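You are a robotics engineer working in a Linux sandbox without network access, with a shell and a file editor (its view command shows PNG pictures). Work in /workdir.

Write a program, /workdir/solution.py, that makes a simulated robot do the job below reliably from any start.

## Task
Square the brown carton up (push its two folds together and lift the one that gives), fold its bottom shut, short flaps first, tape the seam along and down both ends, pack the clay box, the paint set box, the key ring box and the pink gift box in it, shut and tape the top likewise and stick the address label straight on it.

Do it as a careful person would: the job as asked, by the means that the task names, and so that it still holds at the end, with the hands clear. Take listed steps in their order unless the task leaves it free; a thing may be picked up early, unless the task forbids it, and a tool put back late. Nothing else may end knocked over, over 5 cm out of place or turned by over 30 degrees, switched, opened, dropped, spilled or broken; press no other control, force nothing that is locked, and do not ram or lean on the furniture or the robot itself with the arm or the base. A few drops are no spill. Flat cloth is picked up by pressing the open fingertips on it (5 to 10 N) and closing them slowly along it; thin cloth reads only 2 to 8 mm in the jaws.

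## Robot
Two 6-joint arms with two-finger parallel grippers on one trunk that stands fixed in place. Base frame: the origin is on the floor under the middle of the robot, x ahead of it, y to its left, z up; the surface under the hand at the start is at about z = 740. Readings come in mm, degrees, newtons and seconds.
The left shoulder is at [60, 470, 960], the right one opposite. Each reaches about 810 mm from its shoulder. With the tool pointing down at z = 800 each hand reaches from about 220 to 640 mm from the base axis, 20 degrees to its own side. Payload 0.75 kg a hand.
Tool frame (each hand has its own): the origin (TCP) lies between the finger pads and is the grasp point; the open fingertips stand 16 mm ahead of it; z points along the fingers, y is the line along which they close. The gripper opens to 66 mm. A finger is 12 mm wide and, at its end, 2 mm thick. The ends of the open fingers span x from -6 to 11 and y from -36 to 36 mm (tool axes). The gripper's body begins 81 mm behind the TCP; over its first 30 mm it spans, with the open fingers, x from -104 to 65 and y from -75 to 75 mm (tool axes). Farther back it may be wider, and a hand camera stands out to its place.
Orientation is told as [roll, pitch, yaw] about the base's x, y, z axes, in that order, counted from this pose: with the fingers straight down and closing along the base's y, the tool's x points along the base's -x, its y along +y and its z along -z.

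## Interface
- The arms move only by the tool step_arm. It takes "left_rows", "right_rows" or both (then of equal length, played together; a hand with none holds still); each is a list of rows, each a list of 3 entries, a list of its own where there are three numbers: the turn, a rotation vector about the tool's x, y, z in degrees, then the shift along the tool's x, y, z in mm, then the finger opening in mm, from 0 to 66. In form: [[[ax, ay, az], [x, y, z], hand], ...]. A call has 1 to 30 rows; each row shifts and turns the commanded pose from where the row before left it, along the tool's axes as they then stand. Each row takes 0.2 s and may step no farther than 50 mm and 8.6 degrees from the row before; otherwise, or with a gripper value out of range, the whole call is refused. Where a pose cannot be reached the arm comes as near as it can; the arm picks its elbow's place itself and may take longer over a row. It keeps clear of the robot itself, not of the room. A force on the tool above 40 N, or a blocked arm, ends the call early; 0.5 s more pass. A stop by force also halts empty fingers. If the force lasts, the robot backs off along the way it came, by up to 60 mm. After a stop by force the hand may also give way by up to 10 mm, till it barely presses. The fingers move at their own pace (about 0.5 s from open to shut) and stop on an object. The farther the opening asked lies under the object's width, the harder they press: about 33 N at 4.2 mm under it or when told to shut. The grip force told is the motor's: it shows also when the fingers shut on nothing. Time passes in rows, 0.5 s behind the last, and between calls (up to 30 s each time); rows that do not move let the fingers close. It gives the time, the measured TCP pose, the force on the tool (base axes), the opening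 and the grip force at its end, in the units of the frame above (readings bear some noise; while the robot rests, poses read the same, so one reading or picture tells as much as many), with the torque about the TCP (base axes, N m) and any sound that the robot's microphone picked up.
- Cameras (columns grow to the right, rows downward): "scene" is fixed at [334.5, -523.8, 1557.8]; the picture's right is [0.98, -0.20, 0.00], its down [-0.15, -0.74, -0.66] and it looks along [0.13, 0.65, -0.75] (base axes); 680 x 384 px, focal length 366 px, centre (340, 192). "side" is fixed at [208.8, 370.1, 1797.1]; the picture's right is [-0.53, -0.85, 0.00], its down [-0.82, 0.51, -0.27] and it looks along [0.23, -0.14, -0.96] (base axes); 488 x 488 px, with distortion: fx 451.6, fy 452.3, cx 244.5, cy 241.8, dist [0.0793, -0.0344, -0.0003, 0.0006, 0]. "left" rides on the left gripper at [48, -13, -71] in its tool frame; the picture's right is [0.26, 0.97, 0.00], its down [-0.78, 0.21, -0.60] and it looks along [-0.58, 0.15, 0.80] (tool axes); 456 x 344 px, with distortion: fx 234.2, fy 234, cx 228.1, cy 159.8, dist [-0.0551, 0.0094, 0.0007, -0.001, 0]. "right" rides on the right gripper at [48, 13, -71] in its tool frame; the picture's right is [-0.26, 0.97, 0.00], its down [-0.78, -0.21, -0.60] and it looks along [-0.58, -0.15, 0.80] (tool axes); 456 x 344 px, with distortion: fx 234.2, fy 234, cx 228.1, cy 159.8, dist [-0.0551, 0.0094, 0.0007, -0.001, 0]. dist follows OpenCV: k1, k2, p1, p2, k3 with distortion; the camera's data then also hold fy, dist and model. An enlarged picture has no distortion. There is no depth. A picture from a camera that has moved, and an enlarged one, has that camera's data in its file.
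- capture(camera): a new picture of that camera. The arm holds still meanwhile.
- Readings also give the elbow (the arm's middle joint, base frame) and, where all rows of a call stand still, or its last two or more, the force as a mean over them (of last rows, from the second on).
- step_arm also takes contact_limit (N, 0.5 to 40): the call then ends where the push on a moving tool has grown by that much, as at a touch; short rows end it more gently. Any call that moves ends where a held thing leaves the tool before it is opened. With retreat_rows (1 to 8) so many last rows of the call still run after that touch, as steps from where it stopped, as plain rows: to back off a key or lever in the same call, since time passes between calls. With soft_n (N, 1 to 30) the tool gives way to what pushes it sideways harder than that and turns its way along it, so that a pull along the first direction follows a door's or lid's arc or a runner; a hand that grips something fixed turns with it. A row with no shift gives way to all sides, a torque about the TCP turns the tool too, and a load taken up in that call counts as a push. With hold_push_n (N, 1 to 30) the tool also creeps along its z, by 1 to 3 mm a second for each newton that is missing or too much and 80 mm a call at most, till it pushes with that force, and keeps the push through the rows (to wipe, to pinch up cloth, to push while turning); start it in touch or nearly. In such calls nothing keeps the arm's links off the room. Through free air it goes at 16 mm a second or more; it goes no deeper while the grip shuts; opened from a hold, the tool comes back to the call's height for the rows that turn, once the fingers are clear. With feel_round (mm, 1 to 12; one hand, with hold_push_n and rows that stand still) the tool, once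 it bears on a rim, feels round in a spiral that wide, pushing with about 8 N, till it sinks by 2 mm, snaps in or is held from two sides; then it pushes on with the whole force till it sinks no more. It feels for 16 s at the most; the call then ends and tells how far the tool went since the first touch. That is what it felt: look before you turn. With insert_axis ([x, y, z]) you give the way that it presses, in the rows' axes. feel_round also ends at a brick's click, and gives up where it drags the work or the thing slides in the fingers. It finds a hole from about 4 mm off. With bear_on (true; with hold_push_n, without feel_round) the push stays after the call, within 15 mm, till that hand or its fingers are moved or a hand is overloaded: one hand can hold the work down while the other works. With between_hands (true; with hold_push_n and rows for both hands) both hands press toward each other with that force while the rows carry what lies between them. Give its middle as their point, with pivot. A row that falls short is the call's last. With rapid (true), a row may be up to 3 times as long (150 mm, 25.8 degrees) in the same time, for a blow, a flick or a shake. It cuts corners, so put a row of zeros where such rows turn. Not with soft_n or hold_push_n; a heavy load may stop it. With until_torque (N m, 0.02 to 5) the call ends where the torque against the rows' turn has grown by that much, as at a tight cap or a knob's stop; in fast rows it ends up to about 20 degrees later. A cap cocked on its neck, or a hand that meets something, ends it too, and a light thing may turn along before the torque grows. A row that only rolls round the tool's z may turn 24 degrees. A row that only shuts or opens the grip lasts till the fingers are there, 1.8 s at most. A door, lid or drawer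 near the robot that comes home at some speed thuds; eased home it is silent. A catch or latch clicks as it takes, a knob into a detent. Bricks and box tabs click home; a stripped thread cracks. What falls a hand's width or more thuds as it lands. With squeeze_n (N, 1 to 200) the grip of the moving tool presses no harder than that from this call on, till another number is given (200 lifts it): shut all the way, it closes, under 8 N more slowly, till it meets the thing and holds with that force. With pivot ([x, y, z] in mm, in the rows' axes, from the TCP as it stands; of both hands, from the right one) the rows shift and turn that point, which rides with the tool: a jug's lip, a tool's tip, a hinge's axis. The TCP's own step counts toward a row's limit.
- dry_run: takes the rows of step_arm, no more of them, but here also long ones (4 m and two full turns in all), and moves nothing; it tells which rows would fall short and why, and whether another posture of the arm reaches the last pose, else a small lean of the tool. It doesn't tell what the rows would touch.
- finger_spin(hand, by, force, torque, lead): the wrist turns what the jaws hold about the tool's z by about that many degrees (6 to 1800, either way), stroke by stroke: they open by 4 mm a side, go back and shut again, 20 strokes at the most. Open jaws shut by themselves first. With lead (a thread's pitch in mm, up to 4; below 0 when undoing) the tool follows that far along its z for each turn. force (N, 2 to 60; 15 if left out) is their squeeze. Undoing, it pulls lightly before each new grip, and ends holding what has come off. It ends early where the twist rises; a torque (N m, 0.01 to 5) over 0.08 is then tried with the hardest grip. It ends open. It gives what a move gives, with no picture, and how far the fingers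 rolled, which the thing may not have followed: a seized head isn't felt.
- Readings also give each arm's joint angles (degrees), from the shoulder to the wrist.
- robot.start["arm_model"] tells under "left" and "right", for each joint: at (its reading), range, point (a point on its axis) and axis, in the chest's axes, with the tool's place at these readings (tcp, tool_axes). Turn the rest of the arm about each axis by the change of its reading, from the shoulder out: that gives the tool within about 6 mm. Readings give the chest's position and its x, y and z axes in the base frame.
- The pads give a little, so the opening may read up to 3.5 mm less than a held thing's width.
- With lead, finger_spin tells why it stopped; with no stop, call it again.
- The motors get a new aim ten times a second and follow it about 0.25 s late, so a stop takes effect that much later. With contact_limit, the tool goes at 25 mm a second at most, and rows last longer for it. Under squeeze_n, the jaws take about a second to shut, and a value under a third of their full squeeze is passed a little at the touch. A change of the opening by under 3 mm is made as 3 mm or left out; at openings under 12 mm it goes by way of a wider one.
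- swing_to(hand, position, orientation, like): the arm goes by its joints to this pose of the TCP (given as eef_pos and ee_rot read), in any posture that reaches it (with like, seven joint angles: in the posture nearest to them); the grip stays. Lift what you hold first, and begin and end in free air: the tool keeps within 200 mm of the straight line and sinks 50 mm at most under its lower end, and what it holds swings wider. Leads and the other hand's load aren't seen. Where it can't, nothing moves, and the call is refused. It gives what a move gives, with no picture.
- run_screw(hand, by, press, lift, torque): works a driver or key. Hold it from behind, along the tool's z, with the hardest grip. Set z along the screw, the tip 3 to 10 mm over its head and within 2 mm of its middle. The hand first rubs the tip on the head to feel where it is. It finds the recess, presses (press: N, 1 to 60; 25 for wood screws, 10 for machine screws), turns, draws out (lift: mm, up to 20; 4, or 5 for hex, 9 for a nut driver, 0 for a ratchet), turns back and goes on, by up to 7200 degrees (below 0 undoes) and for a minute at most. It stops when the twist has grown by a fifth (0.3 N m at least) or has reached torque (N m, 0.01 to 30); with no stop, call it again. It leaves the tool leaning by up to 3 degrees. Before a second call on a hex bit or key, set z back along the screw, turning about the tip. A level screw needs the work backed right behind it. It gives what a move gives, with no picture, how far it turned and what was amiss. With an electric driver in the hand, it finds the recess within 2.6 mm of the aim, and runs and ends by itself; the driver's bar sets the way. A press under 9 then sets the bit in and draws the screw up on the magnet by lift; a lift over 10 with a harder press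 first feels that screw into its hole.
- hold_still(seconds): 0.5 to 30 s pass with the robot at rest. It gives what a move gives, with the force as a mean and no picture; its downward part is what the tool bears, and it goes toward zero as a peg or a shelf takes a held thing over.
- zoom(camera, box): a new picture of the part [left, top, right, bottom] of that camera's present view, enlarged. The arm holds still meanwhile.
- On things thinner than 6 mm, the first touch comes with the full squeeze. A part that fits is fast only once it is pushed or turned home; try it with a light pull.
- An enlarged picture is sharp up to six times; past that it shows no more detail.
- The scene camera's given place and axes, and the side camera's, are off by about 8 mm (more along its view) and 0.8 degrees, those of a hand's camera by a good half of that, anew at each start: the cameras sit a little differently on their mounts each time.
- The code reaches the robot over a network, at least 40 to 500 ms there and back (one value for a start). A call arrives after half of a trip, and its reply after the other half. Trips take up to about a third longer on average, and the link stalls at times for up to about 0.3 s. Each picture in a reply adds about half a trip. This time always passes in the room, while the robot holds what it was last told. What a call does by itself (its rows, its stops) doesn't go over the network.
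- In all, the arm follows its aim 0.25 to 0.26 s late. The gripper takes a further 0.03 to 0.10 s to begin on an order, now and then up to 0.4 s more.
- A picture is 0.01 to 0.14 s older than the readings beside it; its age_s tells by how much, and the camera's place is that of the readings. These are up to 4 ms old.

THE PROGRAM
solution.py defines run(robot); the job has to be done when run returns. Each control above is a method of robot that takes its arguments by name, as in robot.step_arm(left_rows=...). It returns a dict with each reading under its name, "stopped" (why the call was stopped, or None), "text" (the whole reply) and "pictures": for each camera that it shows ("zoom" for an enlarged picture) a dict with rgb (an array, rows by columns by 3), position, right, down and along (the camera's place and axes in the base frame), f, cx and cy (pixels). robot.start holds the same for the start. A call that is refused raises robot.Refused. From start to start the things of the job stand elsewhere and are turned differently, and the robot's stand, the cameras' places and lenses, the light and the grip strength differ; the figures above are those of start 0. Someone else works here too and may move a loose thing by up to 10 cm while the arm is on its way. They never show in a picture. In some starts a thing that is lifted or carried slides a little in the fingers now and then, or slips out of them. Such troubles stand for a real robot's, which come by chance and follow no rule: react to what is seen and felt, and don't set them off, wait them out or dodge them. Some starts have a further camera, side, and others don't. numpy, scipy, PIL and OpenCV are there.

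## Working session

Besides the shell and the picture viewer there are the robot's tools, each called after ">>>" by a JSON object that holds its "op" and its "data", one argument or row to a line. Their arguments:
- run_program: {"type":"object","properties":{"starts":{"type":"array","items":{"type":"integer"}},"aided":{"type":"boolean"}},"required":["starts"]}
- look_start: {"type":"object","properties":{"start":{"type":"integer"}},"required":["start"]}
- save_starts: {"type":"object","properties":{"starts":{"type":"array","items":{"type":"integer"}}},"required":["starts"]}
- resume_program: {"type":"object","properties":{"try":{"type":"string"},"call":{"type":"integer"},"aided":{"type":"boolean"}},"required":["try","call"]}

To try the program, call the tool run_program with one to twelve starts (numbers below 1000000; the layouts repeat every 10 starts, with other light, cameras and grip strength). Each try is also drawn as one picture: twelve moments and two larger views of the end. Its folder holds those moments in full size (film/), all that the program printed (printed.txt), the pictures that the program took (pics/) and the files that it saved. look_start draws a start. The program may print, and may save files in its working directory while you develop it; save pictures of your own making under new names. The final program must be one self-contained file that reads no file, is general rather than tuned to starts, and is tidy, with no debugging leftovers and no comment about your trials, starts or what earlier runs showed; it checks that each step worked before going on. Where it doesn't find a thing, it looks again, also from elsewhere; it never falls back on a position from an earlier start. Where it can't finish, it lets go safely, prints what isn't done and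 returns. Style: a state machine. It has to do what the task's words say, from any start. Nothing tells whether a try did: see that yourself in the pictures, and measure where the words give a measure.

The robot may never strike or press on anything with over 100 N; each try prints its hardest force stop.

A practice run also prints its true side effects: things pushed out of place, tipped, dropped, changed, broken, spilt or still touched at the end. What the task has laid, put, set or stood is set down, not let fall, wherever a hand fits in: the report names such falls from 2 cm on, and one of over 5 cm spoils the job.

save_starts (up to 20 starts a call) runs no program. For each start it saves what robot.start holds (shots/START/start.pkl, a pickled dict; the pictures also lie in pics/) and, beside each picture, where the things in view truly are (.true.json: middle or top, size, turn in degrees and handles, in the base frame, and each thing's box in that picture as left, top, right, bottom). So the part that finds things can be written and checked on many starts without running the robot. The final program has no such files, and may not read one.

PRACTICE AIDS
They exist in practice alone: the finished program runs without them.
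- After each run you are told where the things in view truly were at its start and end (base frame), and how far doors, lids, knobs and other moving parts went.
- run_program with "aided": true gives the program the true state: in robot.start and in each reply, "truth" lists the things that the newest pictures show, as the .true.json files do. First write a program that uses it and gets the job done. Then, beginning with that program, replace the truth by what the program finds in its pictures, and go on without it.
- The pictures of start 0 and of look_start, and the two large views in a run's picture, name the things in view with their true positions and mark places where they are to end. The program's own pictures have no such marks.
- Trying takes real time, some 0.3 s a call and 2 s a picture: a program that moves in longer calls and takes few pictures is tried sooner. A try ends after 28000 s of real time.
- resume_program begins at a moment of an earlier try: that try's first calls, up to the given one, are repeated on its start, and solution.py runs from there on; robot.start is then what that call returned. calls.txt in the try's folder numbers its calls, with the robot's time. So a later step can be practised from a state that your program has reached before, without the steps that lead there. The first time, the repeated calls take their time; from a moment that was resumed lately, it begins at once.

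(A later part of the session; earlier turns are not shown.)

```bash
cd /workdir/dev; ls; ls src; wc -l src/*; cat mk.sh
```

```text
b.sh
base.py
cal.py
ctl.py
dry.py
dry2.py
fitarm.py
fitsag.py
fitsag2.py
fitsag3.py
fold.py
geo.py
gun.py
kin.py
l.sh
mk.sh
mos.py
off.py
plan.py
s1.py
s10.py
s2.py
s3.py
s4.py
s5.py
s6.py
s7.py
s8.py
s9.py
src
t1.py
t10.py
t11.py
t12.py
t13.py
t14.py
t15.py
t16.py
t17.py
t18.py
t19.py
t2.py
t20.py
t21.py
t22.py
t23.py
t24.py
t25.py
t26.py
t27.py
t28.py
t29.py
t3.py
t30.py
t31.py
t32.py
t33.py
t34.py
t35.py
t36.py
t37.py
t38.py
t39.py
t4.py
t40.py
t41.py
t42.py
t43.py
t44.py
t45.py
t46.py
t47.py
t48.py
t49.py
t5.py
t50.py
t51.py
t52.py
t53.py
t54.py
t55.py
t6.py
t60.py
t61.py
t62.py
t63.py
t64.py
t65.py
t66.py
t67.py
t68.py
t69.py
t7.py
t70.py
t71.py
t72.py
t73.py
t74.py
t8.py
t9.py
tt.py
u1.py
v1.py
v10.py
v11.py
v12.py
v13.py
v14.py
v15.py
v16.py
v2.py
v3.py
v4.py
v5.py
v6.py
v7.py
v8.py
v9.py
vis.py
wrap.py
wrap2.py
a_geo.py
b_arm.py
c_plan.py
d_see.py
e_rig.py
f_hands.py
g_job.py
z_run.py
  174 src/a_geo.py
  199 src/b_arm.py
  110 src/c_plan.py
  358 src/d_see.py
  157 src/e_rig.py
   65 src/f_hands.py
  262 src/g_job.py
    5 src/z_run.py
 1330 total
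#!/bin/bash
cd /workdir/dev; cat src/*.py "$@" > ../solution.py
```

```bash
cd /workdir/dev/src; cat a_geo.py b_arm.py
```

```text
"""Square, shut, tape, pack and label a carton with two arms.

The job is a state machine (class Job). It stands on four layers: geometry, a controller for the soft arms,
a planner for moves through free air, and vision that fits the outlines of known shapes to the pictures.
Lengths are in mm, angles in degrees, forces in newtons; vectors are in the base frame unless said otherwise.
"""
import math
from typing import NamedTuple

import cv2
import numpy as np
from scipy.spatial.transform import Rotation

# ---------------------------------------------------------------------------------------------------- geometry

X, Y, Z = np.eye(3)
ZERO = np.zeros(3)
DOWN = np.diag([-1., 1., -1.])
TIP = np.array([0., 0., 16.])
norm = np.linalg.norm


def vec(*values):
    return np.array(values, float)


def sin(angle):
    return math.sin(math.radians(angle))


def cos(angle):
    return math.cos(math.radians(angle))


def unit(v):
    return v / norm(v)


def heading(v):
    return math.degrees(math.atan2(v[1], v[0]))


def wrapped(angle, period=360):
    return (angle + period / 2) % period - period / 2


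def from_rotvec(v):
    return cv2.Rodrigues(np.radians(np.asarray(v, float)))[0]


def rotvec(R):
    return np.degrees(Rotation.from_matrix(R).as_rotvec())


def rot(axis, angle):
    return from_rotvec(unit(axis) * angle)


def axes_zx(z, x):
    """Tool axes with z as given and x as near as may be to the given one."""
    z = unit(z)
    x = unit(x - z * (x @ z))
    return np.column_stack([x, np.cross(z, x), z])


def axes_zy(z, y):
    return axes_zx(z, np.cross(y, z))


def leaning(way, angle):
    """Direction of fingers that point down from a hand which leans toward `way`."""
    return -Z * cos(angle) - way * sin(angle)


class Pose(NamedTuple):
    """An aim for a hand. `jaw` and `push` (the force to press with) stay as they were if left out."""
    p: np.ndarray
    R: np.ndarray
    jaw: float = None
    push: np.ndarray = None

    def shifted(self, by):
        return self._replace(p=self.p + by)

    def having(self, **changes):
        return self._replace(**changes)


def placed(point, R, jaw=None, push=None, spot=TIP):
    """The pose that brings `spot` (tool frame) to `point`."""
    return Pose(point - R @ spot, R, jaw, push)


class Block:
    def __init__(self, centre, size, yaw=0.):
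        self.centre, self.half, self.R = np.asarray(centre, float), np.asarray(size, float) / 2, rot(Z, yaw)

    def distance(self, points):
        d = np.abs((points - self.centre) @ self.R) - self.half
        return norm(np.maximum(d, 0), axis=-1) + np.minimum(d.max(-1), 0)


class Trouble(Exception):
    """A step did not go as planned; the job looks again and may repeat it."""


class Stopped(Trouble):
    """The robot ended a move early."""


class Unreachable(Trouble):
    """No posture or no free way leads to a pose."""


# -------------------------------------------------------------------------------------------------- kinematics

SIDES = LEFT, RIGHT = 'left', 'right'
OTHER = {LEFT: RIGHT, RIGHT: LEFT}
MIRROR = {LEFT: -1., RIGHT: 1.}
SHOULDER = {LEFT: vec(60, 470, 960), RIGHT: vec(60, -470, 960)}
UPPER_ARM, FOREARM, HAND, BEND = 305.9, 300., 199.8, 11.31
LIMITS = np.array([[-175, 175], [-104, 70], [2, 178], [-175, 175], [-105, 126], [-175, 175]], float)
FLANGE = np.array([[0, 0, 1], [0, 1, 0], [-1, 0, 0]], float)


def chain(side, q):
    """The six joint axes, the elbow, the wrist and the tool's axes."""
    m = MIRROR[side]
    base = from_rotvec((0, 0, m * q[0]))
    elbow = SHOULDER[side] + base @ vec(sin(q[1] + BEND), 0, cos(q[1] + BEND)) * UPPER_ARM
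    fore = base @ from_rotvec((0, q[1] + q[2] - 90, 0))
    rolled = fore @ from_rotvec((m * q[3], 0, 0))
    R = rolled @ from_rotvec((0, q[4], 0)) @ from_rotvec((m * q[5], 0, 0)) @ FLANGE
    axes = np.array([m * Z, base[:, 1], base[:, 1], m * fore[:, 0], rolled[:, 1], m * R[:, 2]])
    return axes, elbow, elbow + fore[:, 0] * FOREARM, R


def forward(side, q):
    _, _, wrist, R = chain(side, q)
    return Pose(wrist + R[:, 2] * HAND, R)


def seated(side, pose, seat, back=False):
    """The pose as it comes out with the arm's base turned and shifted by six numbers, or the way back from that."""
    R, shoulder = from_rotvec(seat[:3]), SHOULDER[side]
    if back:
        return pose.having(p=shoulder + R.T @ (pose.p - shoulder - seat[3:]), R=R.T @ pose.R)
    return pose.having(p=shoulder + seat[3:] + R @ (pose.p - shoulder), R=R @ pose.R)


def inverse(side, pose):
    """The two elbow-up postures of a pose, the wrist bent either way; none if it is out of reach."""
    m = MIRROR[side]
    w = pose.p - pose.R[:, 2] * HAND - SHOULDER[side]
    d = norm(w)
    if not 60 < d < UPPER_ARM + FOREARM - .5:
        return []
    lift = math.degrees(math.acos((UPPER_ARM ** 2 + d ** 2 - FOREARM ** 2) / (2 * UPPER_ARM * d)))
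    knee = math.degrees(math.acos((UPPER_ARM ** 2 + FOREARM ** 2 - d ** 2) / (2 * UPPER_ARM * FOREARM)))
    q2, q3 = heading((w[2], norm(w[:2]))) - lift - BEND, 180 - knee + BEND
    M = (from_rotvec((0, 0, heading(w))) @ from_rotvec((0, q2 + q3 - 90, 0))).T @ pose.R @ FLANGE.T
    q5 = math.degrees(math.acos(min(1, max(-1, M[0, 0]))))
    return [vec(m * heading(w), q2, q3, m * heading((-g * M[2, 0], g * M[1, 0])), g * q5,
                m * heading((g * M[0, 2], g * M[0, 1]))) for g in (1, -1)]


def joint_margin(q):
    return np.minimum(q - LIMITS[:, 0], LIMITS[:, 1] - q).min()


def nearest(postures, q):
    return min(postures, key=lambda other: np.abs(other - q).sum())


# ----------------------------------------------------------------------------------------------------- control

SOFTNESS = vec(.42, .17, .11, .5, .4, .5)  # degrees that a joint gives per N m
STICTION = vec(.08, .72, .28, .08, .14, .12)  # degrees that a moving joint trails its command
NO_LOAD = (0., ZERO)


class Arm:
    """One arm in true coordinates. Its commands lead the aim by what weight, push and friction will take away."""

    def __init__(self, side, reply):
        self.side = side
        self.offset = np.zeros(6)  # true joint angles less the readings
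        self.seat = np.zeros(6)  # how far its base is turned and shifted
        self.load = NO_LOAD  # kg, and its centre in the tool frame
        self.spot = TIP  # where the push acts, tool frame
        self.held = np.zeros((0, 4))  # balls round what the hand carries, tool frame
        self.jaw = 66.
        self.read(reply)
        self.adopt()

    def read(self, reply):
        self.reading = np.delete(np.array(reply[self.side + '_joint angles'], float), 2)
        self.opening = reply[self.side + '_opening']

    @property
    def q(self):
        return self.reading + self.offset

    @property
    def pose(self):
        return self.at(self.q)

    def at(self, q):
        return seated(self.side, forward(self.side, q), self.seat)

    def adopt(self):
        """Take the place where the arm is for its aim; its command is then known only roughly."""
        self.posture, self.way, self.bias = self.q, np.zeros(6), np.zeros(6)
        self.aim = self.pose.having(jaw=self.jaw, push=ZERO)
        self.command, self.adrift = self.lead(), True

    def torques(self):
        axes, elbow, wrist, R = chain(self.side, self.posture)
        shoulder, p = SHOULDER[self.side], wrist + R[:, 2] * HAND
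        pivots = np.array([shoulder, shoulder, elbow, wrist, wrist, wrist])
        masses = ((.79, shoulder + (elbow - shoulder) * .67, 2), (.32, elbow + (wrist - elbow) * .35, 3),
                  (.41, elbow + (wrist - elbow) * .85, 4), (.665, wrist + R[:, 2] * 90.5, 6),
                  (self.load[0], p + R @ self.load[1], 6))
        torque = -(axes * np.cross(p + R @ self.spot - pivots, self.aim.push)).sum(1)
        for mass, centre, joints in masses:
            torque[:joints] += (axes * np.cross(centre - pivots, -Z * 9.81 * mass)).sum(1)[:joints]
        return torque / 1000

    def lead(self):
        q = self.posture - self.offset - SOFTNESS * self.torques() + STICTION * self.way + self.bias
        return forward(self.side, q)

    def postures(self, pose, bent=None, margin=0):
        return [q for q in inverse(self.side, seated(self.side, pose, self.seat, back=True))
                if joint_margin(q - self.offset) > margin and (bent is None or q[4] * bent > 0)]

    def solve(self, pose, near=None):
        postures = self.postures(pose)
        if not postures:
            raise Unreachable(f'the {self.side} hand cannot reach {pose.p.round()}')
        return nearest(postures, self.posture if near is None else near)

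    def check(self, path):
        q = self.posture
        for pose in path:
            q, before = self.solve(pose, q), q
            if np.abs(q - before).max() > 40:
                raise Unreachable(f'the {self.side} wrist would flip at {pose.p.round()}')

    def row(self, pose):
        """The step_arm row that moves the aim on to this pose."""
        q = self.solve(pose)
        self.way = np.clip(self.way + (q - self.posture) / .12, -1, 1)
        self.posture, self.aim, self.jaw = q, pose, pose.jaw
        old, new = self.command, self.lead()
        turn, shift = rotvec(old.R.T @ new.R), old.R.T @ (new.p - old.p)
        turn *= min(1, 8.5 / (norm(turn) + 1e-9))
        shift *= min(1, 49.5 / (norm(shift) + 1e-9))
        self.command = Pose(old.p + old.R @ shift, old.R @ from_rotvec(turn))
        return [turn.round(4).tolist(), shift.round(3).tolist(), float(pose.jaw)]

    def line(self, poses, step, turn, start=None):
        """Poses, one a row, along straight lines through the given ones."""
        path, a = [], start or self.aim
        for b in poses:
            b = filled(b, a)
            path += between(a, b, rows_between(a, b, step, turn))
            a = b
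        return path


def filled(pose, before):
    return pose.having(jaw=before.jaw if pose.jaw is None else pose.jaw,
                       push=before.push if pose.push is None else pose.push)


def rows_between(a, b, step, turn):
    return max(1, math.ceil(max(norm(b.p - a.p) / step, norm(rotvec(b.R @ a.R.T)) / turn, norm(b.push - a.push) / 5)))


def between(a, b, rows):
    v = rotvec(b.R @ a.R.T)
    return [Pose(a.p + (b.p - a.p) * k, from_rotvec(v * k) @ a.R, b.jaw, a.push + (b.push - a.push) * k)
            for k in np.arange(1, rows + 1) / rows]


class Arms:
    """Both arms, moved through the robot's calls."""

    def __init__(self, robot):
        self.robot = robot
        self.reply = robot.start
        self.arm = {side: Arm(side, robot.start) for side in SIDES}
        self.left, self.right = self.arm[LEFT], self.arm[RIGHT]

    def call(self, name, **arguments):
        try:
            reply = getattr(self.robot, name)(**arguments)
        except self.robot.Refused as refusal:
            raise Unreachable(f'{name} was refused: {refusal}') from None
        if 'time_s' in reply:
            self.reply = reply
            for arm in self.arm.values():
                arm.read(reply)
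            if reply['stopped'] or 'out of reach' in reply['text']:
                for arm in self.arm.values():
                    arm.adopt()
                raise Stopped(reply['stopped'] or 'out of reach')
        return reply

    def heard(self, sound):
        return any(sound in line.split('heard')[1] for line in self.reply['text'].split('\n') if 'heard' in line)

    def play(self, paths, **options):
        for side, path in paths.items():
            self.arm[side].check(path)
        count = max(map(len, paths.values()))
        for first in range(0, count, 30):
            rows = range(first, min(count, first + 30))
            self.call('step_arm', **options, **{side + '_rows': [self.arm[side].row(path[min(i, len(path) - 1)])
                                                                for i in rows] for side, path in paths.items()})

    def move(self, side, *poses, step=20, turn=6, **options):
        self.play({side: self.arm[side].line(poses, step, turn)}, **options)

    def move_both(self, *pairs, step=20, turn=6, **options):
        """Both hands pass each pair of poses (left, right) at the same time."""
        paths, last = {LEFT: [], RIGHT: []}, (self.left.aim, self.right.aim)
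        for pair in pairs:
            pair = [filled(b, a) for a, b in zip(last, pair)]
            rows = max(rows_between(a, b, step, turn) for a, b in zip(last, pair))
            for side, a, b in zip(SIDES, last, pair):
                paths[side] += between(a, b, rows)
            last = pair
        self.play(paths, **options)

    def shift(self, side, *shifts, **options):
        """Move on by each shift in turn, without pushing."""
        aim = self.arm[side].aim.having(push=ZERO)
        self.move(side, *[aim.shifted(total) for total in np.cumsum(shifts, 0)], **options)

    def grip(self, side, jaw, **options):
        self.play({side: [self.arm[side].aim.having(jaw=jaw)] * 3}, **options)

    def swing(self, side, q):
        """Go by the joints to a posture. This also tells the robot the whole command anew."""
        arm = self.arm[side]
        arm.way, arm.bias = np.clip((q - arm.q) / 2, -1, 1), np.zeros(6)
        arm.posture, arm.aim = q, arm.at(q).having(jaw=arm.jaw, push=ZERO)
        arm.command = arm.lead()
        rpy = Rotation.from_matrix(arm.command.R @ DOWN).as_euler('xyz', degrees=True)
        try:
            self.call('swing_to', hand=side, position=arm.command.p.round(2).tolist(),
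                      orientation=rpy.round(3).tolist(), like=np.insert(q - arm.offset, 2, 0).round(1).tolist())
        except Unreachable:
            arm.adopt()
            raise
        arm.adrift = False

    def settle(self, *sides, within=1.2):
        """Take up what is left between aim and reading while the hands are in free air."""
        for _ in range(3):
            astray = [self.arm[side] for side in sides if norm(self.arm[side].pose.p - self.arm[side].aim.p) > within]
            if not astray:
                return
            for arm in astray:
                error = arm.posture - arm.q
                off = np.abs(error) > vec(.08, .1, .1, .25, .25, .5)
                arm.bias[off] += .8 * error[off]
                arm.way[off] = np.sign(error[off])
            self.play({arm.side: [arm.aim] for arm in astray})
```

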